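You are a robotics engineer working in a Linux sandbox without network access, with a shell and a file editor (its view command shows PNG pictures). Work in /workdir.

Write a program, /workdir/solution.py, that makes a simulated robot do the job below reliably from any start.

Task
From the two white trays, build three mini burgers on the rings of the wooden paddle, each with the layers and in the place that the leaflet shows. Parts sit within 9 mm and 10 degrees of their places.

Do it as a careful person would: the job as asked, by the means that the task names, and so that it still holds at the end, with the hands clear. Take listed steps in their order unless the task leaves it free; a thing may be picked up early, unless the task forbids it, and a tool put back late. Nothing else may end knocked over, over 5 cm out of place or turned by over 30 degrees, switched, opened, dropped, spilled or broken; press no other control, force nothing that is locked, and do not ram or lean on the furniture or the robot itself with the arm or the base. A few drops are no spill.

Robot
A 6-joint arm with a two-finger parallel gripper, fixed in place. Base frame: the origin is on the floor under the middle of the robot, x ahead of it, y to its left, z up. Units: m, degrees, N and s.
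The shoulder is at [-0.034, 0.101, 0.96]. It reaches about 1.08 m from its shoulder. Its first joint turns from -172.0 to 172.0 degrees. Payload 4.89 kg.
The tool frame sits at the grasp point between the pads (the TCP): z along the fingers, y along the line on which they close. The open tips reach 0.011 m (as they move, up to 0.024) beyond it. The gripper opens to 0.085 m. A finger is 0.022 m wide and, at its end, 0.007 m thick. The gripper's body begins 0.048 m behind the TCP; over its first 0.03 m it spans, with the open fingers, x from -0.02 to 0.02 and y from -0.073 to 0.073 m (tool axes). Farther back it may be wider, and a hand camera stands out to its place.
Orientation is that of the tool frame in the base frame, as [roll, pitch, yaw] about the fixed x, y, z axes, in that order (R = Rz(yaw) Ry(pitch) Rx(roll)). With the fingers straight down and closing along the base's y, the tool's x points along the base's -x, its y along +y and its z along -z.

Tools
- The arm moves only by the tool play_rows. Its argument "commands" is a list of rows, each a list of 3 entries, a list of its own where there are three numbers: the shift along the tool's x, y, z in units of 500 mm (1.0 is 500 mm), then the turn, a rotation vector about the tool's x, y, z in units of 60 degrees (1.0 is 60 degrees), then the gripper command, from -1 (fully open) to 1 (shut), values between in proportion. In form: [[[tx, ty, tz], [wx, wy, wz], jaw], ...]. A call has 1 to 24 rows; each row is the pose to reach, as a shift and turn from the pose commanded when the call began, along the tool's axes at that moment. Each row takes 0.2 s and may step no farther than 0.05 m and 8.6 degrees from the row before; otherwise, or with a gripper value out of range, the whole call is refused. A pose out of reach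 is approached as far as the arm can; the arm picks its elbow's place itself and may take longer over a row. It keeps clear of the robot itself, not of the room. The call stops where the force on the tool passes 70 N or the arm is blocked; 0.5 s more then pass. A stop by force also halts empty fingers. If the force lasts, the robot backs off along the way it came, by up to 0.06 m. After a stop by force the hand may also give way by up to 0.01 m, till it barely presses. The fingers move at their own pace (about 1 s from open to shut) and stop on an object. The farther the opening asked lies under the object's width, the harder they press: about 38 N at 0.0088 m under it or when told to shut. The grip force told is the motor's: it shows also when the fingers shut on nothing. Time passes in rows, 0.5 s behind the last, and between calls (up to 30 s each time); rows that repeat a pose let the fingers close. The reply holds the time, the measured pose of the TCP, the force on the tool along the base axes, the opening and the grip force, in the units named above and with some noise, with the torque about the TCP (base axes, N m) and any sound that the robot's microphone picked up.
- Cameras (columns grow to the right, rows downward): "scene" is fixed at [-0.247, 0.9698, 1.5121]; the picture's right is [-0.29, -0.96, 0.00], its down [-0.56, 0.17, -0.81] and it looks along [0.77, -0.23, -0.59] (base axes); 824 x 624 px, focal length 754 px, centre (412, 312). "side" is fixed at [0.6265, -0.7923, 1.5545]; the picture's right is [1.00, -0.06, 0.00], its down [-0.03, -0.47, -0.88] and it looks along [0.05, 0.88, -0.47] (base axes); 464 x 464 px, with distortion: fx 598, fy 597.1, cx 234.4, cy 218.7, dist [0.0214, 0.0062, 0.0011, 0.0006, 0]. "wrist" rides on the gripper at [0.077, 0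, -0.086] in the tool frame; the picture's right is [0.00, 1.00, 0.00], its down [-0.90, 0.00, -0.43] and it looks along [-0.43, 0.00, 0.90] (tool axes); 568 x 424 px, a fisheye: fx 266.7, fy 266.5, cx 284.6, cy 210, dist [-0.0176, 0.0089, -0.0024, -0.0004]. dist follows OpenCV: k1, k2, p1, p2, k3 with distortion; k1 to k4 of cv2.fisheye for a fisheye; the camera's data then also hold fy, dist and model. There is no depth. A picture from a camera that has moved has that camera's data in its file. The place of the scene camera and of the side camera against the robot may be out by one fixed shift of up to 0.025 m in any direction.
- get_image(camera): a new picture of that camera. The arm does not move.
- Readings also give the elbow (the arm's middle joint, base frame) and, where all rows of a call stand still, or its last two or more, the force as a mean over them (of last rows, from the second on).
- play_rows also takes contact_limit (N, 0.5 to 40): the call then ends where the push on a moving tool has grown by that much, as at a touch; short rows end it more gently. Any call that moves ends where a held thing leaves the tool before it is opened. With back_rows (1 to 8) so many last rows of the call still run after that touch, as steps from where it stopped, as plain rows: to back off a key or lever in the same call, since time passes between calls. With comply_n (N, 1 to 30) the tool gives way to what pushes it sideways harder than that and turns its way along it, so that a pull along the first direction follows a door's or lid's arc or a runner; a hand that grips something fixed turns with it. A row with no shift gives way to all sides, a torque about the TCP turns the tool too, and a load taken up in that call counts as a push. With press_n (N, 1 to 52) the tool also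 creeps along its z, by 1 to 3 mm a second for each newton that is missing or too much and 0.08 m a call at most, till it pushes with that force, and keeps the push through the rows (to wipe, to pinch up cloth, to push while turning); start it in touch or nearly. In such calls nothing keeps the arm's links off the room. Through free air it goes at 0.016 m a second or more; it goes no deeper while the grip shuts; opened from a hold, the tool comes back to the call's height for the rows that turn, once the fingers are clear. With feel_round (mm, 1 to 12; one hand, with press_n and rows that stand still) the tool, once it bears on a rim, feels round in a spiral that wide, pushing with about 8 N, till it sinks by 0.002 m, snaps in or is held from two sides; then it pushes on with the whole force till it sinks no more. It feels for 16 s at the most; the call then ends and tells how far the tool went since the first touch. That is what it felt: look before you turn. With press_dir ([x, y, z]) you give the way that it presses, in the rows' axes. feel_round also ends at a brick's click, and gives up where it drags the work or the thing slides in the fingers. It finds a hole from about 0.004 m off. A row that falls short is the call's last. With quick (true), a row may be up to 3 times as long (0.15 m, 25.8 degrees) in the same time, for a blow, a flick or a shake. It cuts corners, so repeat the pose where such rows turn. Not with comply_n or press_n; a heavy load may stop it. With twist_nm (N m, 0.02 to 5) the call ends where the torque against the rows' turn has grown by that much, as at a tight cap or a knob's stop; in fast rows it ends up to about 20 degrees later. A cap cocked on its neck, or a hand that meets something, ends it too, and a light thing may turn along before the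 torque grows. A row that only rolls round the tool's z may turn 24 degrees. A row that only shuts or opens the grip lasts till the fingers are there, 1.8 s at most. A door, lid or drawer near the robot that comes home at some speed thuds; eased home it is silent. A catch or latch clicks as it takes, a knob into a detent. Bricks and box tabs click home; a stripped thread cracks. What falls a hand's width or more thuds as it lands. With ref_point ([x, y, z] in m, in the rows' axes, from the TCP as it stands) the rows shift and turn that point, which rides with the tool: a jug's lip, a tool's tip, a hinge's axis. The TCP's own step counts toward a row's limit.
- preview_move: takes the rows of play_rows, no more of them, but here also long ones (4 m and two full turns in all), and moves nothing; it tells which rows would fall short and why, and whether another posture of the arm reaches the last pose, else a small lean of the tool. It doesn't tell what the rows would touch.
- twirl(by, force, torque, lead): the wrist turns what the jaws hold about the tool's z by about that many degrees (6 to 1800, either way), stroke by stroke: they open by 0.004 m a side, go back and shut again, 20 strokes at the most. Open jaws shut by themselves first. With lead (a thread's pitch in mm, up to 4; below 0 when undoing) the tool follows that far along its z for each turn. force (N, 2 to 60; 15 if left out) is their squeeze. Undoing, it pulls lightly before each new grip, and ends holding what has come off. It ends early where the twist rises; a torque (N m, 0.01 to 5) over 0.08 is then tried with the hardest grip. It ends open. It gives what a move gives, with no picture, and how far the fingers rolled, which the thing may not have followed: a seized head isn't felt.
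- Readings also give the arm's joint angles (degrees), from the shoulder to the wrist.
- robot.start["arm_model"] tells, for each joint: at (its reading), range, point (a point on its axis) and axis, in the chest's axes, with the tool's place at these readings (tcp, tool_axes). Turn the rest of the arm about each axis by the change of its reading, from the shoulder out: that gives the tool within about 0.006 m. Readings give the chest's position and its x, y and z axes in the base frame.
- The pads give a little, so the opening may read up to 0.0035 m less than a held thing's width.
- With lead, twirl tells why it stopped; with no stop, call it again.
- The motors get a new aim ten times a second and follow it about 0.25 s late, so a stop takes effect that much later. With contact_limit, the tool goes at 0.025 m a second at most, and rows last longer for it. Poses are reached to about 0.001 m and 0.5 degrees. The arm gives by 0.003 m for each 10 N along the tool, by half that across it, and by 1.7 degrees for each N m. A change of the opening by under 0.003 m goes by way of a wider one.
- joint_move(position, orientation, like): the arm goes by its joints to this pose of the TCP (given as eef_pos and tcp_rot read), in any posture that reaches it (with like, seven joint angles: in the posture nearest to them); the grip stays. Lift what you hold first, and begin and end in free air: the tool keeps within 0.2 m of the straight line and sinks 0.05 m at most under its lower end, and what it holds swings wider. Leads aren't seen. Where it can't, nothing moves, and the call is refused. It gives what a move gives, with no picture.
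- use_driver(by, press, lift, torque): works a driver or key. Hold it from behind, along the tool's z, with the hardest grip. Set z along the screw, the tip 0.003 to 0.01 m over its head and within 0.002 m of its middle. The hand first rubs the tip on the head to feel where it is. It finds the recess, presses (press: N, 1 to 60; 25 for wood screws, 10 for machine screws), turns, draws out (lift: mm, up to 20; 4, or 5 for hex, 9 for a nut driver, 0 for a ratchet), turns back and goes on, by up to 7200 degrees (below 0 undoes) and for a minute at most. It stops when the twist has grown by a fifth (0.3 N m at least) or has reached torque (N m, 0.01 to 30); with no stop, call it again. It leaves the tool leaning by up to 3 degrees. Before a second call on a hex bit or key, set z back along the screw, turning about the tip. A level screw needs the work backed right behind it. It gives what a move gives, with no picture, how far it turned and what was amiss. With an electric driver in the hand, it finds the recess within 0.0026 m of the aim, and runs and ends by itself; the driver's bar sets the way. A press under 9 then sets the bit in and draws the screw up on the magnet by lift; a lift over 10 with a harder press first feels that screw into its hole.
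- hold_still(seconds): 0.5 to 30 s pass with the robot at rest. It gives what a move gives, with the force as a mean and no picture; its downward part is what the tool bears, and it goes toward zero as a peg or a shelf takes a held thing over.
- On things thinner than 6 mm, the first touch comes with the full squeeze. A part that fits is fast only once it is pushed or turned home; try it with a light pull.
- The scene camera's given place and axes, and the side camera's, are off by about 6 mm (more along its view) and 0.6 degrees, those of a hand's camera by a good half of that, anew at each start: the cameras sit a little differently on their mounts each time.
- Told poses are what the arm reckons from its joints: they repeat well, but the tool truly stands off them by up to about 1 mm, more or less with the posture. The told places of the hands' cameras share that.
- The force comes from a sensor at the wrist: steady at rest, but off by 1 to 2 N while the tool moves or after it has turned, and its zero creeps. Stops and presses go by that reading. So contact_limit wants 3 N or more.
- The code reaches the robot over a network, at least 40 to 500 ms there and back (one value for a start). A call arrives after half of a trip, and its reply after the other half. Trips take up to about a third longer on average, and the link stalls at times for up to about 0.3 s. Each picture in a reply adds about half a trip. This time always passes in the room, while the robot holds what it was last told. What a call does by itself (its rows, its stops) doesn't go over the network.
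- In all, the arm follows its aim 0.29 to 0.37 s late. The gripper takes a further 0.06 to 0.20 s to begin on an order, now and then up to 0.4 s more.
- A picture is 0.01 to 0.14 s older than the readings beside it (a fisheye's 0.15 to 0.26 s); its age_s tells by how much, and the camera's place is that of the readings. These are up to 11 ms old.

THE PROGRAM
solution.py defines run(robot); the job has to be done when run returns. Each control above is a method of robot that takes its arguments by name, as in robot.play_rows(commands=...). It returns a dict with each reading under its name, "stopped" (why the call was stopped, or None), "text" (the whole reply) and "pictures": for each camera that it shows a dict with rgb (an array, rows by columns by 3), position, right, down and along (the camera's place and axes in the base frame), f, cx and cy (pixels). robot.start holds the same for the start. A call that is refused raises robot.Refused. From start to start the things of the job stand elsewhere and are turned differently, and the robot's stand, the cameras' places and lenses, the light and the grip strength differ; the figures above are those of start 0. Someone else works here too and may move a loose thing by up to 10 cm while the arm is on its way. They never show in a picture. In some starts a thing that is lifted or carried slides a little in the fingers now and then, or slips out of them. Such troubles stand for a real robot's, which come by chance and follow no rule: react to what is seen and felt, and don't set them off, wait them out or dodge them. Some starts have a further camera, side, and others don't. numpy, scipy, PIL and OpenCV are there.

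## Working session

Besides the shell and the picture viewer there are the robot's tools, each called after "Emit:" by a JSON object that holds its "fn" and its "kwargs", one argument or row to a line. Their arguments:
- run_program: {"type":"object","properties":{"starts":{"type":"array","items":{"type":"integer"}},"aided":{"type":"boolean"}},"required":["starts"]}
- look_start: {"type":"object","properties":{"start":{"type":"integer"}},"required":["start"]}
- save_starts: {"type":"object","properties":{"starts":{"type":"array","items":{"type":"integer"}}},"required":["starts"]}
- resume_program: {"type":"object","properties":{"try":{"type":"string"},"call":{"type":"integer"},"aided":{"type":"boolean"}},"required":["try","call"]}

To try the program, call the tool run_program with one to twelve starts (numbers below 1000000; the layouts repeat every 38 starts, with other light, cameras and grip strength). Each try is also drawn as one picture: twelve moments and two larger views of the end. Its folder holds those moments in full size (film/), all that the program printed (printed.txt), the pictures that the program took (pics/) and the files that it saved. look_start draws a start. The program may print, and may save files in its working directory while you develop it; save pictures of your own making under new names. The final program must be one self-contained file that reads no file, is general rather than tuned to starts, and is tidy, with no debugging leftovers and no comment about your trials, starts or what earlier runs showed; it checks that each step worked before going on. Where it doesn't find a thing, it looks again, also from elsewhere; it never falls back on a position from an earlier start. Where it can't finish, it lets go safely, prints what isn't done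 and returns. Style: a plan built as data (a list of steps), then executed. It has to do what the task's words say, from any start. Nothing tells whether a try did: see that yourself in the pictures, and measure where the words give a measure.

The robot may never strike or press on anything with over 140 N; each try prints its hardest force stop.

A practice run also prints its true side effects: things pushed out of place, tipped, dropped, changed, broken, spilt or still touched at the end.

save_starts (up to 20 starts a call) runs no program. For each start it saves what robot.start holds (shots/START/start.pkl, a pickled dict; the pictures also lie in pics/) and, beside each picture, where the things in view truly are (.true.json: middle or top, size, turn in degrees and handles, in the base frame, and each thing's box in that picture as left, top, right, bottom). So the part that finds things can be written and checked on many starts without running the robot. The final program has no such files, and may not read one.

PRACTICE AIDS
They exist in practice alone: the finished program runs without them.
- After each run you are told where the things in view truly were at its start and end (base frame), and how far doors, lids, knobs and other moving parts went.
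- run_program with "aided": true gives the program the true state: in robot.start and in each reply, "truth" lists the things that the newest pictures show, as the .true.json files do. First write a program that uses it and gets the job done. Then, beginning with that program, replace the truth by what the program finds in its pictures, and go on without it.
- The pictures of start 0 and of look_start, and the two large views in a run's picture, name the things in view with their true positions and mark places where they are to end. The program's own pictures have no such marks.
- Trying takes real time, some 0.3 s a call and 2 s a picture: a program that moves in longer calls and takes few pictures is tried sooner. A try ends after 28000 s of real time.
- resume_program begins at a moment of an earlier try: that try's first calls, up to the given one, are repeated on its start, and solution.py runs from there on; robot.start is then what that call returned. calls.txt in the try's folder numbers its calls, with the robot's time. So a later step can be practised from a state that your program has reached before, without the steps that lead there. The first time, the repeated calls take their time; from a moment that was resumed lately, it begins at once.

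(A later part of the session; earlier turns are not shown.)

```bash
cd /workdir && cat dev/p1_head.py dev/p2_vision.py
```

```text
"""Builds the leaflet's three mini burgers on the rings of the wooden paddle.

The scene camera tells roughly where the food is; the wrist camera then maps the parts, the trays
and the paddle. The plan is a list of steps, one for each part, in the leaflet's order. Each part is
found again just before it is gripped, measured in the fingers, set down by touch and then checked.
Lengths are in metres, angles in degrees, places in the base frame.
"""
from collections import Counter
from dataclasses import dataclass, replace

import cv2
import numpy as np
from scipy import ndimage
from scipy.optimize import least_squares
from scipy.spatial.transform import Rotation

# ---------------------------------------------------------------------------------- the things

# Steps 2 to 7 of the leaflet; in each, the rings from the paddle's blunt end to its handle.
LEAFLET = [
    ("bun bottom", "bun bottom", "bun bottom"),
    ("patty", "cucumber", "tomato"),
    ("cheese", "patty", "patty"),
    ("patty", "cheese", "onion"),
    ("onion", "tomato", "cucumber"),
    ("bun top", "bun top", "bun top"),
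]


@dataclass(frozen=True)
class Kind:
    """A sort of part. profile is its visible outline from the side, as (radius, height) points in mm.

    looks are the hue, saturation and brightness of its rim, which glare spares, and the mottling of
    its face; spread is how much each of them varies with the light.
    """
    name: str
    radius: float
    height: float
    profile: tuple
    looks: tuple
    spread: tuple


DOME = ((25.8, 1), *((25.8 * np.cos(a), 6 + 19 * np.sin(a)) for a in np.linspace(0, np.pi / 2, 10)))
KINDS = {kind.name: kind for kind in [
    Kind("bun bottom", 0.027, 0.016, ((26.9, 3), (26.3, 13), (22, 16)), (48, 0.56, 0.86, 0.35), (5, 0.15, 0.2, 0.3)),
    Kind("bun top", 0.027, 0.025, DOME, (35, 0.96, 0.58, 0.9), (3, 0.07, 0.13, 0.5)),
    Kind("patty", 0.027, 0.012, ((25.5, 3), (25.5, 9), (22.5, 12)), (18, 0.52, 0.35, -0.3), (6, 0.1, 0.09, 0.7)),
    Kind("cheese", 0.026, 0.008, ((25.7, 1), (25.7, 7.3)), (46, 0.7, 0.92, -1.25), (6, 0.15, 0.2, 0.4)),
    Kind("tomato", 0.026, 0.009, ((25.3, 1.8), (25.3, 9)), (14, 0.72, 0.83, 1.05), (4.5, 0.14, 0.16, 0.5)),
    Kind("onion", 0.025, 0.009, ((24.6, 1.8), (24.6, 8.7)), (-48, 0.3, 0.6, -1.0), (12, 0.12, 0.22, 1.0)),
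    Kind("cucumber", 0.023, 0.009, ((22.2, 2.3), (22.2, 8.7)), (92, 0.43, 0.68, -0.3), (10, 0.14, 0.2, 0.8)),
]}
WOOD_LOOKS, WOOD_SPREAD = (29, 0.48, 0.8), (4, 0.08, 0.2)

TABLE_Z = 0.800
TRAY_SIZE = (0.262, 0.212)
TRAY_FLOOR_Z, TRAY_RIM_Z, TRAY_RIM_WIDTH = TABLE_Z + 0.004, TABLE_Z + 0.009, 0.005
PADDLE_SIZE, HANDLE_SIZE = (0.271, 0.099), (0.044, 0.032)
PADDLE_Z = TABLE_Z + 0.016
RING_RADIUS, RINGS_ALONG = 0.0315, (-0.0915, -0.0015, 0.0885)

UP = np.array([0.0, 0.0, 1.0])


def heading(yaw):
    """The level unit vector (or vectors) at that yaw."""
    a = np.radians(yaw)
    return np.stack([np.cos(a), np.sin(a), np.zeros_like(a)], axis=-1)


def at_height(point, z):
    return np.array([point[0], point[1], z])


def level_distance(a, b):
    return float(np.hypot(a[0] - b[0], a[1] - b[1]))


def wrap(angle):
    return (angle + 180) % 360 - 180


@dataclass
class Board:
    """A flat oblong thing: a tray, or the paddle's body with its yaw towards the handle."""
    centre: np.ndarray
    yaw: float
    size: tuple

    def point(self, along, across=0.0):
        return (self.centre + np.multiply.outer(along, heading(self.yaw))
                + np.multiply.outer(across, heading(self.yaw + 90)))

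    def outside(self, points):
        """How far the points lie outside the outline (negative inside)."""
        offset = np.asarray(points) - self.centre
        return np.maximum(np.abs(offset @ heading(self.yaw)) - self.size[0] / 2,
                          np.abs(offset @ heading(self.yaw + 90)) - self.size[1] / 2)

    def border(self):
        """Points on the straight stretches of the outline, and their outward normals."""
        points, normals = [], []
        for side in range(4):
            normal, tangent = heading(self.yaw + 90 * side), heading(self.yaw + 90 * side + 90)
            half = self.size[1 - side % 2] / 2 - 0.009
            for s in np.linspace(-half, half, int(half / 0.0025)):
                points.append(self.centre + normal * self.size[side % 2] / 2 + tangent * s)
                normals.append(normal)
        return np.array(points), np.array(normals)


def ring_centre(paddle, ring):
    return paddle.point(RINGS_ALONG[ring])


def handle_of(paddle):
    return Board(paddle.point((PADDLE_SIZE[0] + HANDLE_SIZE[0]) / 2), paddle.yaw, HANDLE_SIZE)


def outside_paddle(paddle, points):
    return np.minimum(paddle.outside(points), handle_of(paddle).outside(points))


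@dataclass(eq=False)
class Part:
    """One piece of food; foot is the middle of its underside.

    It is perched if other food bears it, and astray if it lies on the paddle or on other food, even
    partly, without belonging there.
    """
    kind: Kind
    foot: np.ndarray
    perched: bool = False
    astray: bool = False

    @property
    def top(self):
        return self.foot + UP * self.kind.height

    def overlaps(self, other):
        return level_distance(self.foot, other.foot) < self.kind.radius + other.kind.radius - 0.004

    def hides(self, eye, points, margin):
        """Which of the points, all lower than the part, lie behind it as seen from eye."""
        crossings = [eye + (points - eye) * ((z - eye[2]) / (points[..., 2:] - eye[2])) for z in (self.foot[2], self.top[2])]
        return np.linalg.norm((crossings - self.foot)[..., :2], axis=-1).min(axis=0) < self.kind.radius + margin


# -------------------------------------------------------------------------------------- seeing

AROUND = heading(np.arange(0, 360, 5.0))
PROBE_STEP = 0.0005
MIN_FIT, MIN_PADDLE_FIT = 0.33, 0.38
MAX_OVERFLOW, MAX_UNLIKENESS, SURE_COST = 0.35, 5.0, -3.5


class View:
    """One picture and its camera. hand is where the gripper was; mount corrects the camera's pose."""

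    def __init__(self, picture, hand=None, mount=np.zeros(6)):
        self.picture, self.hand = picture, hand
        self.remount(mount)
        rgb = cv2.GaussianBlur(picture["rgb"].astype(np.float32), (0, 0), 0.6)
        pixels = rgb[::3, ::3].reshape(-1, 3)
        low, high = pixels.min(axis=1), pixels.max(axis=1)
        grey = pixels[(low > 0.65 * np.percentile(low, 96)) & (high < 248) & (low > 0.72 * high)]
        cast = np.median(grey / grey.mean(axis=1, keepdims=True), axis=0) if len(grey) > 50 else np.ones(3)
        white = np.percentile((pixels / cast).min(axis=1), 96)
        self.rgb = (np.minimum(rgb / cast, 255 / cast.max()) / max(white, 60)).astype(np.float32)

    def remount(self, mount):
        axes = np.array([self.picture[name] for name in ("right", "down", "along")], float).T
        self.position = np.asarray(self.picture["position"], float) + axes @ mount[:3]
        self.axes = axes @ Rotation.from_rotvec(mount[3:]).as_matrix()

    def project(self, points):
        """Pixels of the points, and their angles off the optical axis in radians."""
        camera = self.picture
        q = (points - self.position) @ self.axes
        r = np.hypot(q[..., 0], q[..., 1]) + 1e-12
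        angle = np.arctan2(r, q[..., 2])
        k = camera.get("dist", np.zeros(4))
        if camera.get("model") == "fisheye":
            spread = angle * np.polyval([k[3], k[2], k[1], k[0], 1], angle ** 2)
        else:
            spread = np.tan(np.minimum(angle, 1.2))
            spread = spread * np.polyval([k[1], k[0], 1], spread ** 2)
        focal = np.array([camera["f"], camera.get("fy", camera["f"])])
        return q[..., :2] * (spread / r)[..., None] * focal + [camera["cx"], camera["cy"]], angle

    def sample(self, points):
        """Colours at a 2-D array of points, and which of the points the picture shows."""
        pixels, angle = self.project(points)
        rows, columns = self.rgb.shape[:2]
        seen = (angle < 1.03) & ((pixels > 1) & (pixels < [columns - 2, rows - 2])).all(axis=-1)
        if self.hand is not None:
            seen &= ~self.hand.hides(self.position, points)
        colours = cv2.remap(self.rgb, pixels.astype(np.float32), None, cv2.INTER_LINEAR,
                            borderMode=cv2.BORDER_REPLICATE)
        return colours, seen

    def slant(self, points):
        """How far from straight down the camera sees the points."""
        ray = self.position - points
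        return np.degrees(np.arctan2(np.hypot(ray[..., 0], ray[..., 1]), ray[..., 2]))

    def shows(self, point, max_slant):
        """Whether a part at that point would be in plain sight."""
        return self.slant(point) < max_slant and self.sample((point + 0.03 * AROUND)[None])[1].mean() > 0.85

    def lines_up(self, spot, point, margin):
        """Whether the line of sight to spot passes point within margin."""
        ray = spot - self.position
        return level_distance(self.position + ray * (point[2] - self.position[2]) / ray[2], point) < margin


def level_grid(centre, half, step):
    x, y = np.meshgrid(*[np.arange(-round(half / step), round(half / step) + 1) * step] * 2)
    return centre + np.dstack([x, y, np.zeros_like(x)])


def hue_saturation_value(colours):
    hsv = cv2.cvtColor(np.ascontiguousarray(colours, np.float32), cv2.COLOR_RGB2HSV)
    return wrap(hsv[..., 0]), hsv[..., 1], hsv[..., 2]


def food_coloured(colours):
    """Food and wood, as against the white, grey and navy around them."""
    hue, saturation, value = hue_saturation_value(colours)
    return (hue > -70) & (hue < 130) & (saturation > np.where(hue < -15, 0.12, 0.24)) & (value > 0.12)


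def wood_coloured(colours):
    hue, saturation, value = hue_saturation_value(colours)
    return (hue > 18) & (hue < 39) & (saturation > 0.24) & (saturation < 0.68) & (value > 0.35)


def kind_coloured(colours, kind):
    """Colours that such a part may have, and that go better with it than with the paddle."""
    hue, saturation, value = looks = hue_saturation_value(colours)
    from_kind, from_wood = (sum(((x - usual) / spread) ** 2 for x, usual, spread in zip(looks, *model))
                            for model in ((kind.looks, kind.spread), (WOOD_LOOKS, WOOD_SPREAD)))
    return ((np.abs(hue - kind.looks[0]) < 3 * kind.spread[0]) & (saturation > 0.4 * kind.looks[1])
            & (value < kind.looks[2] + 3 * kind.spread[2]) & (from_kind < from_wood))


def contrast_space(colours):
    """Colours rescaled so that a change of tint counts for more than a shadow does."""
    r, g, b = np.moveaxis(np.log(colours + 0.2), -1, 0)
    return np.stack([(r + g + b) / 5, 1.5 * (r - g), (r + g) / 2 - b], axis=-1)


def mosaic(views, grid):
    """The colours on a level grid, each from the view that sees it most steeply."""
    colours, best = np.zeros(grid.shape, np.float32), np.full(grid.shape[:2], 80.0)
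    for view in views:
        sampled, seen = view.sample(grid)
        slant = view.slant(grid)
        better = seen & (slant < best)
        colours[better], best[better] = sampled[better], slant[better]
    return colours, best < 80


def round_spots(view, centre, half, step=0.0015, max_slant=45):
    """Places near centre, and at its height, where the picture shows a circle of a part's size."""
    grid = level_grid(centre, half + 0.04, step)
    colours, seen = view.sample(grid)
    image = cv2.GaussianBlur(contrast_space(colours), (0, 0), 1.0)
    slope = (np.gradient(image, axis=1) + 1j * np.gradient(image, axis=0)) * (0.001 / step)
    edges = (slope ** 2).sum(axis=-1)
    edges = seen * edges / (np.abs(edges) + 0.02 ** 2)
    offset = level_grid(np.zeros(3), 0.036, step) @ [1, 1j, 0]
    band = np.exp(-((np.abs(offset) - 0.026) / 0.003) ** 2)
    kernel = band * np.exp(2j * np.angle(offset)) / band.sum()
    score = cv2.filter2D(edges.real.copy(), -1, kernel.real) + cv2.filter2D(edges.imag.copy(), -1, kernel.imag)
    peaks = (score == ndimage.maximum_filter(score, int(0.025 / step))) & (score > 0.33) & seen
    peaks &= (view.slant(grid) < max_slant) & (np.abs(grid - centre).max(axis=-1) <= half)
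    return list(grid[peaks][np.argsort(-score[peaks])])


def probe(view, points, normals, reach, line=False, kind=None):
    """How strongly an edge (or a thin dark line) shows along each normal, within reach either way.

    With kind, edges count for more where that kind's colour ends.
    """
    count = round(reach / PROBE_STEP)
    steps = np.arange(-count, count + 1) * PROBE_STEP
    colours, seen = view.sample(points[:, None] + normals[:, None] * steps[:, None])
    image = contrast_space(colours)
    if line:
        change = ndimage.black_tophat(image[..., 0], size=(1, 15), mode="nearest")
    else:
        change = np.linalg.norm(ndimage.gaussian_filter1d(image, 1.0, axis=1, order=1, mode="nearest"), axis=-1)
    strength = seen * change / (change + 0.04)
    if kind is not None:
        own = kind_coloured(colours, kind).astype(float)
        within = ndimage.correlate1d(own, [1, 1, 1, 0, 0, 0, 0], axis=1, mode="nearest") / 3
        beyond = ndimage.correlate1d(own, [0] * 12 + [1] * 7, axis=1, mode="nearest") / 7
        strength *= 0.5 + 0.5 * within * np.clip(1 - 2 * beyond, 0, 1)
    return strength, seen


def align(strength, seen, levers, trials):
    """The change of pose that best lays a model on the probed edges, and how well it then fits.

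    levers tells how far each model point moves along its normal for each unit of the change.
    """
    rows, last = np.arange(len(strength))[:, None], strength.shape[1] - 1

    def columns(shifts):
        return np.clip(np.rint(shifts / PROBE_STEP).astype(int) + last // 2, 0, last)

    change = trials[np.argmax(strength[rows, columns(levers @ trials.T)].sum(axis=0))]
    for _ in range(3):
        near = columns((levers @ change)[:, None] + np.arange(-3, 4) * PROBE_STEP)
        weights = strength[rows, near] ** 6 + 1e-12
        shifts = ((weights * near).sum(axis=1) / weights.sum(axis=1) - last // 2) * PROBE_STEP
        weighted = levers.T * strength[rows, near].max(axis=1) ** 2
        change = change + np.linalg.solve(weighted @ levers + 0.05 * np.eye(len(change)),
                                          weighted @ (shifts - levers @ change))
    shown = seen[rows, near].all(axis=1)
    fit = strength[rows, near[:, 1:-1]].max(axis=1)[shown].sum() / max(shown.sum(), 0.4 * len(AROUND))
    return change, float(fit)


def lattice(*axes):
    """All combinations of values within +-reach for each (reach, step)."""
    ranges = [np.arange(-round(reach / step), round(reach / step) + 1) * step for reach, step in axes]
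    return np.stack(np.meshgrid(*ranges), axis=-1).reshape(-1, len(axes))


def silhouette(kind, foot, eye):
    """The points of a level part that form its outline as seen from eye."""
    radii, heights = np.array(kind.profile).T / 1000
    ray = eye - foot
    outermost = np.argmax((radii - (AROUND @ ray)[:, None]) / (ray[2] - heights), axis=1)
    return foot + AROUND * radii[outermost, None] + UP * heights[outermost, None]


def fit_part(views, kind, foot, reach=0.006, rise=0.0):
    """Moves foot sideways (and by up to rise in height) until the part's outline lies on the edges."""
    probes = []
    for view in views:
        points = silhouette(kind, foot, view.position)
        ray = points - view.position
        parallax = (AROUND * ray).sum(axis=1) / -ray[:, 2] * (rise > 0)
        probes.append((*probe(view, points, AROUND, 1.5 * reach + rise + 0.007, kind=kind),
                       np.c_[AROUND[:, :2], parallax]))
    step = 0.002 if rise else 0.001
    shift, fit = align(*map(np.concatenate, zip(*probes)), lattice((reach, step), (reach, step), (rise, step)))
    return foot + shift, fit


def slide_in_fingers(view, kind, foot, way):
    """How far a held part lies from foot along the one way in which the fingers let it slide."""
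    strength, seen = probe(view, silhouette(kind, foot, view.position), AROUND, 0.028, kind=kind)
    shift, fit = align(strength, seen, (AROUND @ way)[:, None], lattice((0.014, 0.0005)))
    return shift[0] if fit > MIN_FIT else 0.0


def unlikeness(view, kind, foot):
    """How badly what lies there goes with the looks of that kind: about 1 or less for a true one."""
    middle = foot + UP * min(kind.height, 0.016)
    rim = middle + (silhouette(kind, foot, view.position) - middle) * np.linspace(0.76, 0.95, 6)[:, None, None]
    colours, seen = view.sample(rim)
    rim_looks = np.stack(hue_saturation_value(colours), axis=-1)
    strongest = np.argmax(rim_looks[..., 1] * (np.abs(rim_looks[..., 0] - 30) < 110), axis=0)
    rim_looks = rim_looks[strongest, np.arange(len(AROUND))][seen.all(axis=0)]

    face = level_grid(middle, 0.018, 0.001)
    colours, seen = view.sample(face)
    seen &= np.linalg.norm(face - middle, axis=-1) < 0.018
    if len(rim_looks) < len(AROUND) / 2 or seen.mean() < 0.4:
        return np.inf
    saturation = hue_saturation_value(colours)[1]
    fine, coarse = (ndimage.gaussian_filter(saturation * seen, sigma)[seen]
                    / ndimage.gaussian_filter(seen * 1.0, sigma)[seen] for sigma in (1.2, 3.5))
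    mottling = np.log(max(100 * np.median(np.abs(fine - coarse)), 0.2))

    misfit = (np.array([*np.median(rim_looks, axis=0), mottling]) - kind.looks) / kind.spread
    misfit[0] = np.percentile(np.abs(rim_looks[:, 0] - kind.looks[0]), 65) / kind.spread[0]
    return float(np.mean(misfit ** 2))


def overflow(view, kind, foot):
    """The share of the outline beyond which the part's colour goes on, as it does on a larger thing."""
    colours, seen = view.sample(silhouette(kind, foot, view.position) + AROUND * np.array([0.003, 0.004, 0.005])[:, None, None])
    return (kind_coloured(colours, kind) & seen).sum() / max(seen.sum(), 1)


def confirm(view, kind, foot, reach=0.008):
    """The foot of a part of that kind near the given one, or None if the picture shows none."""
    foot, fit = fit_part([view], kind, foot, reach)
    if fit < MIN_FIT or overflow(view, kind, foot) > MAX_OVERFLOW:
        return None
    own = unlikeness(view, kind, foot)
    rival = min(unlikeness(view, other, foot + UP * (kind.height - other.height) / 2) for other in KINDS.values())
    return foot if own < min(MAX_UNLIKENESS, rival + 2) else None


def follow(view, part, reach):
    """Moves a part to where the picture shows it nearby; False if it does not."""
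    foot = confirm(view, part.kind, part.foot, reach)
    if foot is not None:
        part.foot = foot
    return foot is not None


def identify(view, spot, views):
    """The part that a round spot of view is, judged from the views that show it best, or None."""
    colours, _ = view.sample(spot + np.linspace(0.017, 0.029, 9)[:, None, None] * AROUND)
    if food_coloured(colours).any(axis=0).mean() < 0.4:
        return None
    others = [other for other in views if other is not view and other.shows(spot, 48)]
    witnesses = [view, *sorted(others, key=lambda other: np.linalg.norm(other.position - spot))[:2]]
    stereo = max(level_distance(view.position, other.position) for other in witnesses) > 0.07
    candidates = []
    for kind in KINDS.values():
        foot, _ = fit_part([view], kind, spot - UP * 0.6 * kind.height)
        if unlikeness(view, kind, foot) > 2 * MAX_UNLIKENESS:
            continue
        foot, _ = fit_part(witnesses, kind, foot, 0.008, rise=0.014 if stereo else 0.0)
        fit, spill, unlike = np.average(
            [(fit_part([other], kind, foot, 0.0)[1], overflow(other, kind, foot),
              min(unlikeness(other, kind, foot), 3 * MAX_UNLIKENESS)) for other in witnesses],
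            axis=0, weights=[np.linalg.norm(other.position - foot) ** -3 for other in witnesses])
        if fit > MIN_FIT and spill < MAX_OVERFLOW and unlike < MAX_UNLIKENESS:
            candidates.append((unlike - 10 * fit, Part(kind, foot), stereo))
    return min(candidates, key=lambda candidate: candidate[0], default=None)


def find_parts(views, heights=(TABLE_Z + 0.01,), known=()):
    """The parts other than the known ones that the views show; of several views, two must show each."""
    found = []
    for view in sorted(views, key=lambda view: view.position[2]):
        for z in heights:
            for spot in round_spots(view, at_height(view.position, z), view.position[2] - z):
                taken = [*known, *(part for cost, part in found if cost < SURE_COST)]
                if any(view.lines_up(spot, (part.foot + part.top) / 2, 0.014) for part in taken):
                    continue
                cost, part, stereo = identify(view, spot, views) or (None, None, False)
                if part and (stereo or len(views) == 1):
                    found.append((cost, part))
    parts = []
    for _, part in sorted(found, key=lambda entry: entry[0]):
        if all(level_distance(part.foot, other.foot) > 0.025 for other in parts):
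            parts.append(part)
    return parts


def match_board(evidence, grid, stencil, yaws, aloneness):
    """For each grid point, how well the evidence fills a shape there but not its surroundings, and at what yaw.

    stencil(offsets, yaw) tells how far the offsets lie outside the shape.
    """
    offsets = level_grid(np.zeros(3), 0.21, grid[0, 1, 0] - grid[0, 0, 0])
    best, best_yaw = np.full(evidence.shape, -np.inf), np.zeros(evidence.shape)
    for yaw in yaws:
        outside = stencil(offsets, yaw)
        inner, band = outside < 0, (outside > 0.004) & (outside < 0.022)
        score = cv2.filter2D(evidence.astype(np.float32), -1, inner / inner.sum() - aloneness * band / band.sum(),
                             borderType=cv2.BORDER_CONSTANT)
        best_yaw[score > best] = yaw
        best = np.maximum(best, score)
    return best, best_yaw


def fit_board(views, board, features, reach):
    """Shifts and turns a board until its features (points, normals, is a line) lie on the pictures'."""
    arm, probes = board.size[0] / 2, []
    for view in views:
        for points, normals, line in features:
            turning = np.cross(points - board.centre, normals)[:, 2] / arm
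            probes.append((*probe(view, points, normals, 1.5 * reach + 0.012, line), np.c_[normals[:, :2], turning]))
    trials = lattice((reach, 0.0015), (reach, 0.0015), (min(1.5 * reach, 0.009), 0.0015))
    change, fit = align(*map(np.concatenate, zip(*probes)), trials)
    return Board(board.centre + [*change[:2], 0], board.yaw + np.degrees(change[2] / arm), board.size), fit


def fit_paddle(view, paddle, covers=(), reach=0.009):
    """Goes by what the covering parts leave in sight of the paddle's outline and rings."""
    rings = [(ring_centre(paddle, ring) + RING_RADIUS * AROUND, AROUND, True) for ring in range(3)]
    features = []
    for points, normals, line in [(*paddle.border(), False), (*handle_of(paddle).border(), False), *rings]:
        free = line | (outside_paddle(paddle, points + 0.002 * normals) > 0)
        for part in covers:
            free &= ~part.hides(view.position, points, 0.002)
        if free.any():
            features.append((points[free], normals[free], line))
    return fit_board([view], paddle, features, reach)


def confirm_paddle(view, paddle, covers, reach=0.009):
    """The paddle as the picture shows it near the given place, or None if it is not there."""
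    seen_as, fit = fit_paddle(view, paddle, covers, reach)
    if fit < MIN_PADDLE_FIT or level_distance(seen_as.centre, paddle.centre) > 1.8 * reach:
        return None
    points, normals = seen_as.border()
    colours, seen = view.sample(points - normals * np.array([0.004, 0.008, 0.012])[:, None, None])
    return seen_as if food_coloured(colours)[seen].sum() > 0.8 * seen.sum() else None


def fit_tray(views, tray):
    """Goes by the inner wall of the rim, which close pictures show as a grey line."""
    wall = replace(tray, size=(TRAY_SIZE[0] - 0.007, TRAY_SIZE[1] - 0.007))
    closest = sorted(views, key=lambda view: np.linalg.norm(view.position - tray.centre))[:3]
    return fit_board(closest, tray, [(*wall.border(), True)], 0.003)[0]


def rough_paddle(views, centre, half):
    """The paddle as a lone patch of wood of its shape, or None."""
    grid = level_grid(at_height(centre, PADDLE_Z), half, 0.004)
    colours, _ = mosaic(views, grid)
    evidence = 0.5 * wood_coloured(colours) + 0.5 * food_coloured(colours)
    score, yaw = match_board(evidence, grid, lambda offsets, a: outside_paddle(Board(np.zeros(3), a, PADDLE_SIZE), offsets),
                             np.arange(-180, 180, 4.0), 1.0)
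    best = np.unravel_index(np.argmax(score), score.shape)
    return Board(grid[best], yaw[best], PADDLE_SIZE) if score[best] > 0.55 else None


def find_trays(views, centre, parts):
    """The two white trays, of those white oblongs that have parts on or beside them."""
    grid = level_grid(at_height(centre, TRAY_RIM_Z), 0.66, 0.004)
    colours, seen = mosaic(views, grid)
    whiteness = np.clip((colours.min(axis=-1) - 0.5) / 0.35, 0, 1) * seen
    nearest = np.min([np.linalg.norm((grid - part.foot)[..., :2], axis=-1) for part in parts], axis=0)
    whiteness[nearest < 0.033] = 0.9
    score, yaw = match_board(ndimage.grey_opening(whiteness, size=9), grid,
                             lambda offsets, a: Board(np.zeros(3), a, TRAY_SIZE).outside(offsets),
                             np.arange(-90, 90, 3.0), 0.15)
    score[nearest > 0.13] = 0
    trays = []
    while len(trays) < 2 and score.max() > 0.5:
        best = np.unravel_index(np.argmax(score), score.shape)
        trays.append(fit_tray(views, Board(grid[best], yaw[best], TRAY_SIZE)))
        score[trays[-1].outside(grid) < 0.1] = 0
    return trays


def calibrate_mount(views, paddle):
    """The wrist camera's error of pose, from the bare rings as seen from several sides.

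    Returns the correction, the paddle as it then lies and the error that is left, in pixels.
    """
    sightings = []
    for view in views:
        seen_as, _ = fit_paddle(view, paddle, reach=0.015)
        for ring in range(3):
            centre = ring_centre(seen_as, ring)
            strength, seen = probe(view, centre + RING_RADIUS * AROUND, AROUND, 0.009, line=True)
            shift, fit = align(strength, seen, AROUND[:, :2], lattice((0.004, 0.0005), (0.004, 0.0005)))
            if fit > 0.3 and seen.mean() > 0.8 and view.slant(centre) < 48:
                sightings.append((view, ring, view.project(centre + [*shift, 0])[0]))

    def paddle_for(x):
        return Board(paddle.centre + [x[6], x[7], 0], paddle.yaw + np.degrees(x[8]), PADDLE_SIZE)

    def errors(x):
        for view in views:
            view.remount(x[:6])
        misses = [view.project(ring_centre(paddle_for(x), ring))[0] - pixel for view, ring, pixel in sightings]
        return np.concatenate([x[:3] / 0.005, x[3:6] / 0.008, x[6:] / 0.1, *misses])

    x = least_squares(errors, np.zeros(9), x_scale=0.005, loss="soft_l1").x
    left = errors(x)[9:]
    return x[:6], paddle_for(x), np.sqrt(np.mean(left ** 2)) if len(sightings) >= 6 else np.inf
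```

```bash
cd /workdir && cat dev/p3_hand.py dev/p4_arm.py dev/trace.py
```

```text
# -------------------------------------------------------------------------------------- moving

FINGER_WIDTH, FINGER_THICKNESS, FULL_GAP = 0.022, 0.007, 0.085
USUAL_REACH = 0.021
WIDE_SLACK, TIGHT_SLACK = 0.005, 0.003
CAMERA_IN_HAND = np.array([0.077, 0.0, -0.086])


def tip_reach(gap):
    """How far the fingertips stand beyond the TCP at that opening."""
    return float(np.interp(gap, [0, 0.042, 0.053, 0.0644, 0.0725, 0.085], [0.024, 0.0225, 0.0208, 0.018, 0.0157, 0.011]))


@dataclass
class Hand:
    """The gripper as the readings give it."""
    position: np.ndarray
    axes: np.ndarray
    gap: float

    def hides(self, eye, points):
        """Which of the points lie behind the fingers or the palm, as seen from eye."""
        origin, ray = (eye - self.position) @ self.axes, (points - eye) @ self.axes
        hidden = np.zeros(points.shape[:-1], bool)
        for x, tip in ((0.013, tip_reach(self.gap) + 0.003), (0.0, tip_reach(self.gap) + 0.003),
                       (-0.012, tip_reach(self.gap) + 0.003), (0.021, -0.015)):
            scale = (x - origin[0]) / np.minimum(ray[..., 0], -1e-6)
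            y, z = np.abs(origin[1] + scale * ray[..., 1]), origin[2] + scale * ray[..., 2]
            outer = self.gap / 2 + 0.013 + np.where(z < -0.005, 0.04, 0)
            hidden |= (z < tip) & (y < outer) & ((y > self.gap / 2 - 0.003) | (z < -0.04))
        return hidden


class Setback(Exception):
    """A step did not go as planned; spots are the places that now need another look."""

    def __init__(self, message, spots=()):
        super().__init__(message)
        self.spots = list(spots)


@dataclass
class Pose:
    """A pose of the hand: the point between the fingertips' lowest edges, the yaw of the camera's
    side, how far the fingers lean towards that side, and how far each opens from a part there."""
    point: np.ndarray
    yaw: float
    lean: float = 0.0
    slack: float = WIDE_SLACK

    @property
    def axes(self):
        upright = np.c_[heading(self.yaw), heading(self.yaw - 90), -UP]
        return upright @ Rotation.from_euler("y", self.lean, degrees=True).as_matrix()

    @property
    def tcp(self):
        lowest_edge = self.axes @ [-FINGER_WIDTH / 2, 0, USUAL_REACH]
        inset = np.interp(self.lean, [0, 15, 30], [FINGER_WIDTH / 2, 0.006, 0.003])
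        return self.point - lowest_edge - inset * heading(self.yaw)

    def at(self, point):
        return replace(self, point=np.asarray(point, float))

    def at_height(self, z):
        return self.at(at_height(self.point, z))


class Arm:
    """Moves the hand and keeps its newest readings."""

    MAX_ROWS, ROW_SHIFT, ROW_TURN = 24, 0.04, 7.0
    TOUCH_FORCE = 3.5

    def __init__(self, robot):
        self.robot, self.reading, self.gap_order = robot, robot.start, FULL_GAP
        model = robot.start["arm_model"]
        points, across = np.array(model["point"]), np.array(model["axis"][1])
        self.pivot = points[0] + robot.start["chest position"]
        self.stretch = sum(np.linalg.norm(np.cross(points[i + 1] - points[i], across)) for i in (2, 3))
        self.side_offset = (points[5] - points[0]) @ across
        self.wrist_length = abs((points[6] - points[5]) @ model["axis"][5])
        self.hand_length = abs((model["tcp"] - points[5]) @ model["axis"][6])

    @property
    def hand(self):
        axes = Rotation.from_euler("xyz", self.reading["tcp_rot"], degrees=True).as_matrix()
        return Hand(np.array(self.reading["eef_pos"]), axes, self.reading["finger_gap"])

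    @property
    def pose(self):
        hand = self.hand
        yaw = np.degrees(np.arctan2(hand.axes[1, 1], hand.axes[0, 1])) + 90
        pose = Pose(np.zeros(3), yaw, np.degrees(np.arcsin(hand.axes[2, 0])))
        return pose.at(hand.position - pose.tcp)

    def bearing(self, point):
        return np.degrees(np.arctan2(point[1] - self.pivot[1], point[0] - self.pivot[0]))

    def posture(self, pose):
        """The first joint's angle, the last joint's turn, and the share of its stretch that the arm needs."""
        wrist = pose.tcp - self.hand_length * pose.axes[:, 2]
        first = self.bearing(wrist) - np.degrees(np.arcsin(self.side_offset / max(level_distance(wrist, self.pivot), 0.2)))
        across = heading(first + 90)
        outward = np.cross(pose.axes[:, 2], across)
        outward /= np.linalg.norm(outward)
        forearm_end = wrist - self.wrist_length * outward - self.side_offset * across
        last = np.degrees(np.arccos(np.clip(-outward @ pose.axes[:, 0], -1, 1)))
        return first, last, np.linalg.norm(forearm_end - self.pivot) / self.stretch

    def can_reach(self, pose):
        _, last, stretch = self.posture(pose)
        return last < 160 and stretch < 0.985

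    def within_reach(self, pose):
        """The pose, drawn towards the robot as far as need be."""
        while self.posture(pose)[2] > 0.99 and level_distance(pose.point, self.pivot) > 0.3:
            pose = pose.at(pose.point - 0.002 * heading(self.bearing(pose.point)))
        return pose

    def unwound_yaw(self, pose):
        """The pose's yaw, counted so that no turn between two poses passes the last joint's stop."""
        first = self.posture(pose)[0]
        return first + (pose.yaw - first) % 360

    def turn_to(self, pose):
        return abs(self.unwound_yaw(pose) - self.unwound_yaw(self.pose))

    def play(self, poses, **options):
        """Runs one row for each pose; returns why the call was stopped, if it was."""
        hand, jaw = self.hand, float(np.clip(1 - 2 * self.gap_order / FULL_GAP, -1, 1))
        rows = [[((pose.tcp - hand.position) @ hand.axes / 0.5).tolist(),
                 (Rotation.from_matrix(hand.axes.T @ pose.axes).as_rotvec(degrees=True) / 60).tolist(), jaw]
                for pose in poses]
        self.reading = self.robot.play_rows(commands=rows, **options)
        return self.reading["stopped"]

    def leg(self, start, goal, pace):
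        """Poses from start to goal, one for each row, easing in and out."""
        turn, tilt = self.unwound_yaw(goal) - self.unwound_yaw(start), goal.lean - start.lean
        length = max(np.linalg.norm(goal.point - start.point) / (pace * self.ROW_SHIFT), np.hypot(turn, tilt) / self.ROW_TURN)
        count = int(length + 2)
        speeds = np.minimum(1, np.minimum(np.arange(count) + 1, count - np.arange(count)) / 2)
        return [self.within_reach(Pose(start.point + s * (goal.point - start.point), start.yaw + s * turn, start.lean + s * tilt))
                for s in np.cumsum(speeds) / speeds.sum()]

    def travel(self, *waypoints, pace=1.0):
        """Goes through the waypoints in free air and comes to rest."""
        calls = [[]]
        for start, goal in zip([self.pose, *waypoints], waypoints):
            poses = self.leg(start, goal, pace)
            if calls[-1] and len(calls[-1]) + len(poses) >= self.MAX_ROWS:
                calls.append([])
            calls[-1] += poses
        calls[-1].append(calls[-1][-1])
        for poses in calls:
            for first in range(0, len(poses), self.MAX_ROWS):
                stopped = self.play(poses[first:first + self.MAX_ROWS])
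                if stopped:
                    raise Setback(f"the move ended early ({stopped})")

    def feel_down(self, goal, overshoot):
        """Comes down on goal, creeping near it and on past it by overshoot; tells whether it touched."""
        start = self.pose.point[2]
        slow_from = min(start, goal.point[2] + 0.003)
        creeping = np.linspace(slow_from, goal.point[2] - overshoot, 2 + int((0.003 + overshoot) / 0.0012))
        nearing = np.linspace(start, slow_from, min(self.MAX_ROWS - len(creeping), int((start - slow_from) / 0.004) + 1),
                              endpoint=False)
        return bool(self.play([goal.at_height(z) for z in (*nearing, *creeping)], contact_limit=self.TOUCH_FORCE))

    def set_gap(self, gap):
        """Opens or shuts the fingers on the spot."""
        self.gap_order = gap
        self.reading = self.robot.play_rows(commands=[[[0, 0, 0], [0, 0, 0], 1 - 2 * gap / FULL_GAP]] * 4)




# ---- development trace
import functools, time, sys, pickle
_log=open('trace.txt','w'); _st={'cook':None,'n':0,'d':0}
def _f(x):
    if isinstance(x,Part): return f"<{x.kind.name} {np.round(x.foot,4).tolist()}{' perched' if x.perched else ''}{' astray' if x.astray else ''}>"
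    if isinstance(x,Kind): return x.name
    if isinstance(x,Pose): return f"P({np.round(x.point,4).tolist()},{x.yaw:.0f},{x.lean:.0f}){' tight' if x.slack<.004 else ''}"
    if isinstance(x,Board): return f"B({np.round(x.centre,4).tolist()},{x.yaw:.1f})"
    if isinstance(x,View): return f"V{getattr(x,'n','?')}"
    if isinstance(x,np.ndarray): return str(np.round(x,4).tolist())
    if isinstance(x,(list,tuple)): return '['+', '.join(map(_f,x))+']'
    if isinstance(x,(float,np.floating)): return f"{x:.4g}"
    if isinstance(x,(Cook,Arm)): return ''
    return str(x)
def _w(s):
    c=_st['cook']; _log.write(f"{c.arm.reading['t'] if c else 0:6.1f} {s}\n"); _log.flush()
def _wrap(owner,name,extra=None,enter=False):
    fn=owner[name] if isinstance(owner,dict) else getattr(owner,name)
    @functools.wraps(fn)
    def g(*a,**k):
        if a and isinstance(a[0],Cook): _st['cook']=a[0]
        if enter: _w(f"> {name} {_f(a)}")
        try: r=fn(*a,**k)
        except Exception as e:
            if name in('perform','tidy_up'): _w(f"!! {name} {e!r}")
            raise
        if not enter: _w(f"  {name} {_f(a)} -> {_f(r)} {extra(a,r) if extra else ''}")
        elif extra: _w(f"< {name} {extra(a,r)}")
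        return r
    owner.__setitem__(name,g) if isinstance(owner,dict) else setattr(owner,name,g)
_look=Cook.look; _views=[]
def _lk(self,*a,**k):
    rep=self.robot.get_image(camera='wrist'); _st['truth']=rep.get('truth'); v=View(rep['pictures']['wrist'],self.arm.hand,self.mount); _st['n']+=1; v.n=_st['n']; h=v.hand
    _views.append((h.position,h.axes,h.gap,self.load and (self.load.kind.name,self.arm.pose.point),self.mount,_st.get('truth'),[(p.kind.name,p.foot) for p in self.table.stacked()],self.table.paddle and (self.table.paddle.centre,self.table.paddle.yaw))); pickle.dump(_views,open('views.pkl','wb')); return v
Cook.look=_lk
def _cf(a,r):
    ft,fit=fit_part([a[0]],a[1],a[2],a[3] if len(a)>3 else .008)
    u={k.name:unlikeness(a[0],k,ft+UP*(a[1].height-k.height)/2) for k in KINDS.values()}; o=u.pop(a[1].name); b=min(u,key=u.get)
    tr=_st.get('truth'); tr=tr.get('things',[]) if isinstance(tr,dict) else tr or []; e=''
    tr=[t for t in tr if isinstance(t,dict) and a[1].name in t.get('name','') and 'centre' in t and np.linalg.norm(np.array(t['centre'])-ft)<.025]
    if tr: e=f"err={1000*min(level_distance(t['centre'],ft) for t in tr):.1f} "
    return e+f"d={1000*level_distance(ft,a[2]):.1f} fit={fit:.2f} unl={o:.1f} rival={u[b]:.1f} {b} by={sys._getframe(3 if sys._getframe(2).f_code.co_name=='follow' else 2).f_code.co_name}"
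for _n in ('perform','pick','place','search_near','free_hand','inspect','tidy_up'): _wrap(Cook,_n,enter=True)
_wrap(Cook,'survey',lambda a,r:_f(a[0].table.loose)+_f(a[0].table.trays)+_f(list(a[0].table.missing())),enter=True)
_wrap(Cook,'choose_grip',lambda a,r:f"room={1000*a[0].table.room(r,a[1]):.1f}")
_wrap(Arm,'feel_down',lambda a,r:f"dz={1000*(a[0].pose.point[2]-a[1].point[2]):.1f} dxy={1000*level_distance(a[0].pose.point,a[1].point):.1f} gap={a[0].hand.gap} F={a[0].reading['contact_force']}")
_wrap(Arm,'set_gap',lambda a,r:f"{a[0].hand.gap} {a[0].reading['gripper_force']}")
_play=Arm.play
def _pl(self,*a,**k):
    r=_play(self,*a,**k); t=self.reading['text']
    odd=[l for l in t.split('\n') if not l.startswith(('t:','eef','tcp','contact','torque','finger','gripper','joint','elbow','chest')) and 'by as much as was asked' not in l]
    if odd: _w(f"  NOTE {odd} at {_f(self.pose)} gap {self.hand.gap}")
    return r
Arm.play=_pl
_wrap(globals(),'confirm',_cf)
_cp=confirm_paddle
def confirm_paddle(v,p,*c):
    r=_cp(v,p,*c); b,fit=fit_paddle(v,p,*c); pts,nn=b.border(); col,seen=v.sample(pts-nn*np.array([.004,.008,.012])[:,None,None])
    _w(f"  confirm_paddle {_f(v)} {r is not None} {_f(b)} d={1000*level_distance(b.centre,p.centre):.1f} fit={fit:.2f} wood={food_coloured(col)[seen].sum()/max(seen.sum(),1):.2f} by={sys._getframe(1).f_code.co_name}"); return r
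for _n in ('slide_in_fingers','fit_tray','calibrate_mount','find_parts','rough_paddle'): _wrap(globals(),_n)
```

```bash
cd /workdir && sed -n 1,290p dev/p5_job.py
```

```text
# ------------------------------------------------------------------------------------- the job

HIGH_LOOK_Z, LOW_LOOK_Z = TABLE_Z + 0.34, TABLE_Z + 0.16
HOVER = 0.06            # fingertips over a part's foot while it is looked at
SQUEEZE = 0.0065        # the opening asked for, under the part's width
TIP_CLEARANCE = 0.001   # between the shut fingertips and what the part lies on
AIM = 0.0035            # a part farther off its ring than this is centred before it is let go
LIMIT = 0.005           # a part that ends farther off its ring than this is laid again
TRIES_PER_STEP, TRIES_PER_STRAY, TIDYING_ROUNDS = 8, 3, 6


@dataclass(frozen=True)
class Step:
    """Lay a part of this kind on that ring, as the given layer from below."""
    kind: Kind
    ring: int
    layer: int

    def __str__(self):
        return f"{self.kind.name} as layer {self.layer + 1} on ring {self.ring + 1}"


def make_plan():
    return [Step(KINDS[name], ring, layer) for layer, names in enumerate(LEAFLET) for ring, name in enumerate(names)]


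def hand_outline(pose, width):
    """Points on the underside of a hand about to grip: the fingertips' way, links, knuckles, palm and camera."""
    half = width / 2 + pose.slack
    edges = [((-0.011, 0.011), y, tip_reach(2 * half)) for y in np.linspace(width / 2, half + FINGER_THICKNESS, 4)]
    edges += [((-0.016, 0.016), half + 0.022, -0.018), ((-0.02, 0.02), 0.073, -0.04),
              ((-0.04, 0.04), 0.03, -0.07), ((0.06, 0.105), 0.02, -0.066)]
    points = [(x, side * y, z) for xs, y, z in edges for x in np.linspace(*xs, 5) for side in (-1, 1)]
    return pose.tcp + np.array(points) @ pose.axes.T


def tips_lower(gap, lean):
    """How far under a pose's point the fingertips stand at that opening."""
    return (tip_reach(gap) - USUAL_REACH) * np.cos(np.radians(lean))


def from_rim(tray, points, foot):
    """How far points keep from the tray's rim; beyond it, fingers would pinch it to the part at foot."""
    offsets, side = (tray.outside(place) + TRAY_RIM_WIDTH / 2 for place in (points, foot))
    return (np.abs(offsets) if abs(side) < 0.018 else offsets * np.sign(side)) - TRAY_RIM_WIDTH / 2


class Table:
    """What is known of the things on the table."""

    def __init__(self):
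        self.paddle, self.trays = None, []
        self.loose, self.stacks = [], [[], [], []]
        self.glimpsed = []  # parts that only the newest close picture shows: kept clear of, but not used
        self.vacated, self.tried_grips = [], []

    def stack_top(self, ring):
        return ring_centre(self.paddle, ring) + UP * sum(part.kind.height for part in self.stacks[ring])

    def stacked(self):
        return [part for stack in self.stacks for part in stack]

    def parts(self):
        return self.loose + self.stacked()

    def clear_height(self):
        """The height at which the fingertips and their load pass over all the food."""
        return max([TABLE_Z + HOVER, *(part.top[2] + 0.015 for part in self.parts())])

    def move_paddle(self, paddle):
        for ring, stack in enumerate(self.stacks):
            for part in stack:
                part.foot = part.foot + ring_centre(paddle, ring) - ring_centre(self.paddle, ring)
        self.paddle = paddle

    def ground(self, point):
        """The height of the paddle, tray or table under a part at that point."""
        if outside_paddle(self.paddle, point) < 0:
            return PADDLE_Z
        return TRAY_FLOOR_Z if any(tray.outside(point) < 0 for tray in self.trays) else TABLE_Z

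    def add(self, part):
        """Enters a loose part, on the surface that its measured height points to, unless nothing would bear it."""
        ground = self.ground(part.foot)
        bearers = [other for other in self.parts() if level_distance(other.foot, part.foot) < other.kind.radius]
        level = min([ground, *(other.top[2] for other in bearers)], key=lambda z: abs(z - part.foot[2]))
        if part.foot[2] < level + 0.006:
            part.foot = at_height(part.foot, level)
        part.perched = level > ground
        part.astray = (outside_paddle(self.paddle, part.foot) < part.kind.radius - 0.004
                       or any(map(part.overlaps, self.loose)))
        if part.astray or part.foot[2] < ground + 0.02:
            self.loose.append(part)

    def take_in(self, parts, views):
        """Brings the loose parts in line with those found in close views; what these should show but don't is struck."""
        def same(part, old):
            return part.kind is old.kind and level_distance(part.foot, old.foot) < 0.012

        def hidden(old):
            over = [part for part in fresh if part.overlaps(old)]
            if over:
                return all(part.foot[2] > old.foot[2] + 0.002 and not same(part, old) for part in over)
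            return sum(view.shows(old.foot, 35) for view in views) < 2

        unmoved = [old for old in self.loose
                   if not old.astray and not self.tries(old) and any(same(part, old) for part in parts)]
        fresh = [part for part in parts if not any(same(part, old) for old in unmoved)]
        self.loose = [old for old in self.loose if old in unmoved or hidden(old)]
        for part in sorted(fresh, key=lambda part: part.foot[2]):
            self.add(part)

    def free_spots(self):
        """Empty places on the trays, and those that parts were taken from."""
        spots = [at_height(tray.point(along, across), TRAY_FLOOR_Z)
                 for tray in self.trays for along, across in lattice((0.08, 0.04), (0.06, 0.03))]
        return [spot for spot in spots + self.vacated if outside_paddle(self.paddle, spot) > 0.04
                and all(level_distance(spot, part.foot) > 0.064 for part in self.loose)]

    def tries(self, part):
        """How often the hand has already gone for something where the part lies."""
        return sum(np.linalg.norm(spot - part.foot) < 0.02 for spot in self.tried_grips)

    def strays(self):
        """The parts that are astray and still worth a try, the topmost first."""
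        return sorted((part for part in self.loose if part.astray and self.tries(part) < TRIES_PER_STRAY),
                      key=lambda part: -part.foot[2])

    def missing(self):
        """The kinds of which fewer are known than the leaflet needs."""
        return Counter(KINDS[name] for names in LEAFLET for name in names) - Counter(part.kind for part in self.parts())

    def room(self, pose, target):
        """How far the hand, gripping target, keeps from all other things, sideways or upwards."""
        points = hand_outline(pose.at(target.foot - UP * 0.003), 2 * target.kind.radius)
        gaps = [(np.linalg.norm((points - part.foot)[:, :2], axis=1) - part.kind.radius, part.top[2])
                for part in self.parts() + self.glimpsed if part is not target]
        gaps += [(from_rim(tray, points, target.foot), TRAY_RIM_Z) for tray in self.trays]
        gaps.append((outside_paddle(self.paddle, points), PADDLE_Z))
        return min((np.maximum(aside, points[:, 2] - top).min() for aside, top in gaps if top > target.foot[2] + 0.002),
                   default=np.inf)


class Cook:
    """Carries out the steps of the plan."""

    def __init__(self, robot):
        self.robot, self.arm, self.table = robot, Arm(robot), Table()
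        self.mount = np.zeros(6)
        self.load = self.grip = None
        self.unclear_spots, self.doubted_steps = [], set()

    # Looking

    def look(self):
        return View(self.robot.get_image(camera="wrist")["pictures"]["wrist"], self.arm.hand, self.mount)

    def go_over(self, pose):
        """Takes the empty hand to a pose above the food; it rises first if low, and makes wide turns upright."""
        arm, clear = self.arm, self.table.clear_height()
        now, pose = arm.pose, arm.within_reach(pose)
        route = [end.at_height(clear) for end in (now, pose) if end.point[2] < clear - 0.003]
        if pose.lean and arm.turn_to(pose) > 120:
            route.append(Pose(at_height(pose.point, max(pose.point[2], clear)), pose.yaw))
        arm.travel(*route, pose)

    def look_from(self, spot, z, yaw=None):
        """A picture with the camera over spot and the fingertips at height z."""
        yaw = self.arm.bearing(spot) + 180 if yaw is None else yaw
        self.go_over(Pose(at_height(spot, z) - CAMERA_IN_HAND[0] * heading(yaw), yaw))
        return self.look()

    def sweep(self, bearings, turn=180):
        """Pictures from high above, on an arc round the robot."""
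        self.go_over(self.arm.pose.at_height(HIGH_LOOK_Z))
        here = self.arm.bearing(self.arm.pose.point)
        if abs(here - bearings[-1]) < abs(here - bearings[0]):
            bearings = bearings[::-1]
        return [self.look_from(self.arm.pivot + 0.8 * heading(bearing), HIGH_LOOK_Z, bearing + turn) for bearing in bearings]

    def spot_paddle(self):
        """The paddle's rough place, from the fixed cameras or else from a sweep of the hand's."""
        for camera in ("scene", "side"):
            if camera in self.robot.start["pictures"]:
                paddle = rough_paddle([View(self.robot.get_image(camera=camera)["pictures"][camera])], self.arm.pivot, 1.1)
                if paddle and level_distance(paddle.centre, self.arm.pivot) < 1.0:
                    paddle = rough_paddle(self.sweep([self.arm.bearing(paddle.centre)]), paddle.centre, 0.4)
                    if paddle:
                        return paddle
        paddle = rough_paddle(self.sweep(np.arange(-100.0, 101, 25)), self.arm.pivot, 1.1)
        if paddle is None:
            raise Setback("the paddle is not to be seen")
        return paddle

    def calibrate(self):
        """Finds the bare paddle and, from its rings, how the camera sits on the hand."""
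        paddle = self.spot_paddle()
        inward = self.arm.bearing(paddle.centre) + 180
        views = [self.look_from(paddle.centre + 0.03 * heading(inward + turn), PADDLE_Z + height, inward + turn)
                 for turn, height in ((0, 0.2), (90, 0.09), (0, 0.11), (-90, 0.09))]
        paddle = rough_paddle(views[2:], paddle.centre, 0.35)
        if paddle is None:
            raise Setback("the paddle is not where it was seen")
        mount, paddle, error = calibrate_mount(views, paddle)
        if error > 1.0:
            raise Setback("the pictures of the paddle's rings do not agree")
        self.mount, self.table.paddle = mount, paddle

    def survey(self):
        """Maps the loose parts and the trays from high up, then from closer; more widely if parts are missing."""
        table, views = self.table, []
        middle = self.arm.bearing(table.paddle.centre)
        self.arm.gap_order = FULL_GAP
        for bearings, turn in ((np.arange(-36, 37, 18), 180), (np.arange(-60, 61, 15), 90)):
            views += self.sweep(middle + bearings, turn)
            spots = [part.foot for part in find_parts(views, known=table.stacked())]
            spots += [tray.point(along, across) for tray in table.trays for along in (-0.09, 0.09) for across in (-0.06, 0.06)]
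            here = self.arm.pose.point
            for spot in sorted(spots, key=lambda spot: level_distance(spot, here)):
                if not any(view.position[2] < HIGH_LOOK_Z and view.shows(spot, 33) for view in views):
                    views.append(self.look_from(spot - 0.07 * heading(self.arm.bearing(spot)), LOW_LOOK_Z))
            parts = find_parts(views, known=table.stacked())
            if parts and len(table.trays) < 2:
                table.trays = find_trays(views, table.paddle.centre, parts)
            table.loose = []
            for part in sorted(parts, key=lambda part: part.foot[2]):
                table.add(part)
            if not table.missing():
                return

    def search_near(self, point):
        """Maps anew what lies round a point, also on other things or leaning against them."""
        table, bearing = self.table, self.arm.bearing(point)
        self.arm.gap_order = FULL_GAP
        z = max(LOW_LOOK_Z, table.clear_height() + 0.07)
        views = [self.look_from(point - back * heading(bearing) + 0.09 * side * heading(bearing + 90), z, bearing + 180 - 20 * side)
                 for back, side in ((0.02, -1), (0.11, 0), (0.02, 1))]
        heights = np.arange(TABLE_Z + 0.01, table.clear_height() + 0.01, 0.022)
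        table.take_in(find_parts(views, heights, known=table.stacked()), views)

    def along_paddle(self, pose):
        """The two turns of the pose in which the fingers close across the paddle, the handier first."""
        return sorted((replace(pose, yaw=self.table.paddle.yaw + turn) for turn in (0, 180)),
                      key=lambda turned: (not self.arm.can_reach(turned), self.arm.turn_to(turned)))

    def view_paddle(self):
        """Looks at the whole paddle and follows it if it was moved."""
        table = self.table
        for height in (0.11, 0.22, 0.11, 0.22, 0.11):
            pose = self.along_paddle(Pose(at_height(table.paddle.centre, table.clear_height() + height), 0.0))[0]
            view = self.look_from(pose.point + 0.055 * heading(pose.yaw), pose.point[2], pose.yaw)
            paddle = confirm_paddle(view, table.paddle, table.stacked())
            if paddle and level_distance(paddle.centre, table.paddle.centre) < 0.004:
                table.move_paddle(paddle)
                return view
            paddle = rough_paddle([view], table.paddle.centre, 0.32)
            if paddle:
                paddle.yaw = table.paddle.yaw + wrap(2 * (paddle.yaw - table.paddle.yaw)) / 2
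                table.move_paddle(confirm_paddle(view, paddle, ()) or table.paddle)
        raise Setback("the paddle is not to be seen")

    def check_stack(self, view, ring):
        """Checks a stack's top part; one that is off its place or gone counts as not laid."""
        table, stack = self.table, self.table.stacks[ring]
        part = stack[-1]
        place = table.stack_top(ring) - UP * part.kind.height
        foot = confirm(view, part.kind, place, 0.012)
        if foot is None or level_distance(foot, place) > 0.7 * LIMIT:
            view = self.look_from(place, table.clear_height() + 0.03, self.arm.pose.yaw)
            foot = confirm(view, part.kind, place, 0.022)
        if foot is not None:
            part.foot = foot
            if level_distance(foot, place) > LIMIT:
                print(f"The {part.kind.name} lies {1000 * level_distance(foot, place):.0f} mm off ring {ring + 1}.")
                table.add(stack.pop())
            return
        print(f"The {part.kind.name} is not to be seen on ring {ring + 1}.")
        for kind in table.missing():
            cover = Part(kind, table.stack_top(ring))
            if follow(view, cover, 0.022):
                table.add(cover)
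                return
        colours, _ = view.sample(level_grid(ring_centre(table.paddle, ring), 0.02, 0.002))
        left = [layer + 1 for layer, lower in enumerate(stack[:-1]) if confirm(view, lower.kind, lower.foot) is not None]
        if left or wood_coloured(colours).mean() > 0.7:
            del stack[max(left, default=0):]
        self.search_near(place)

    def inspect(self):
        """Checks the paddle, and the stacks that no stray part covers."""
```

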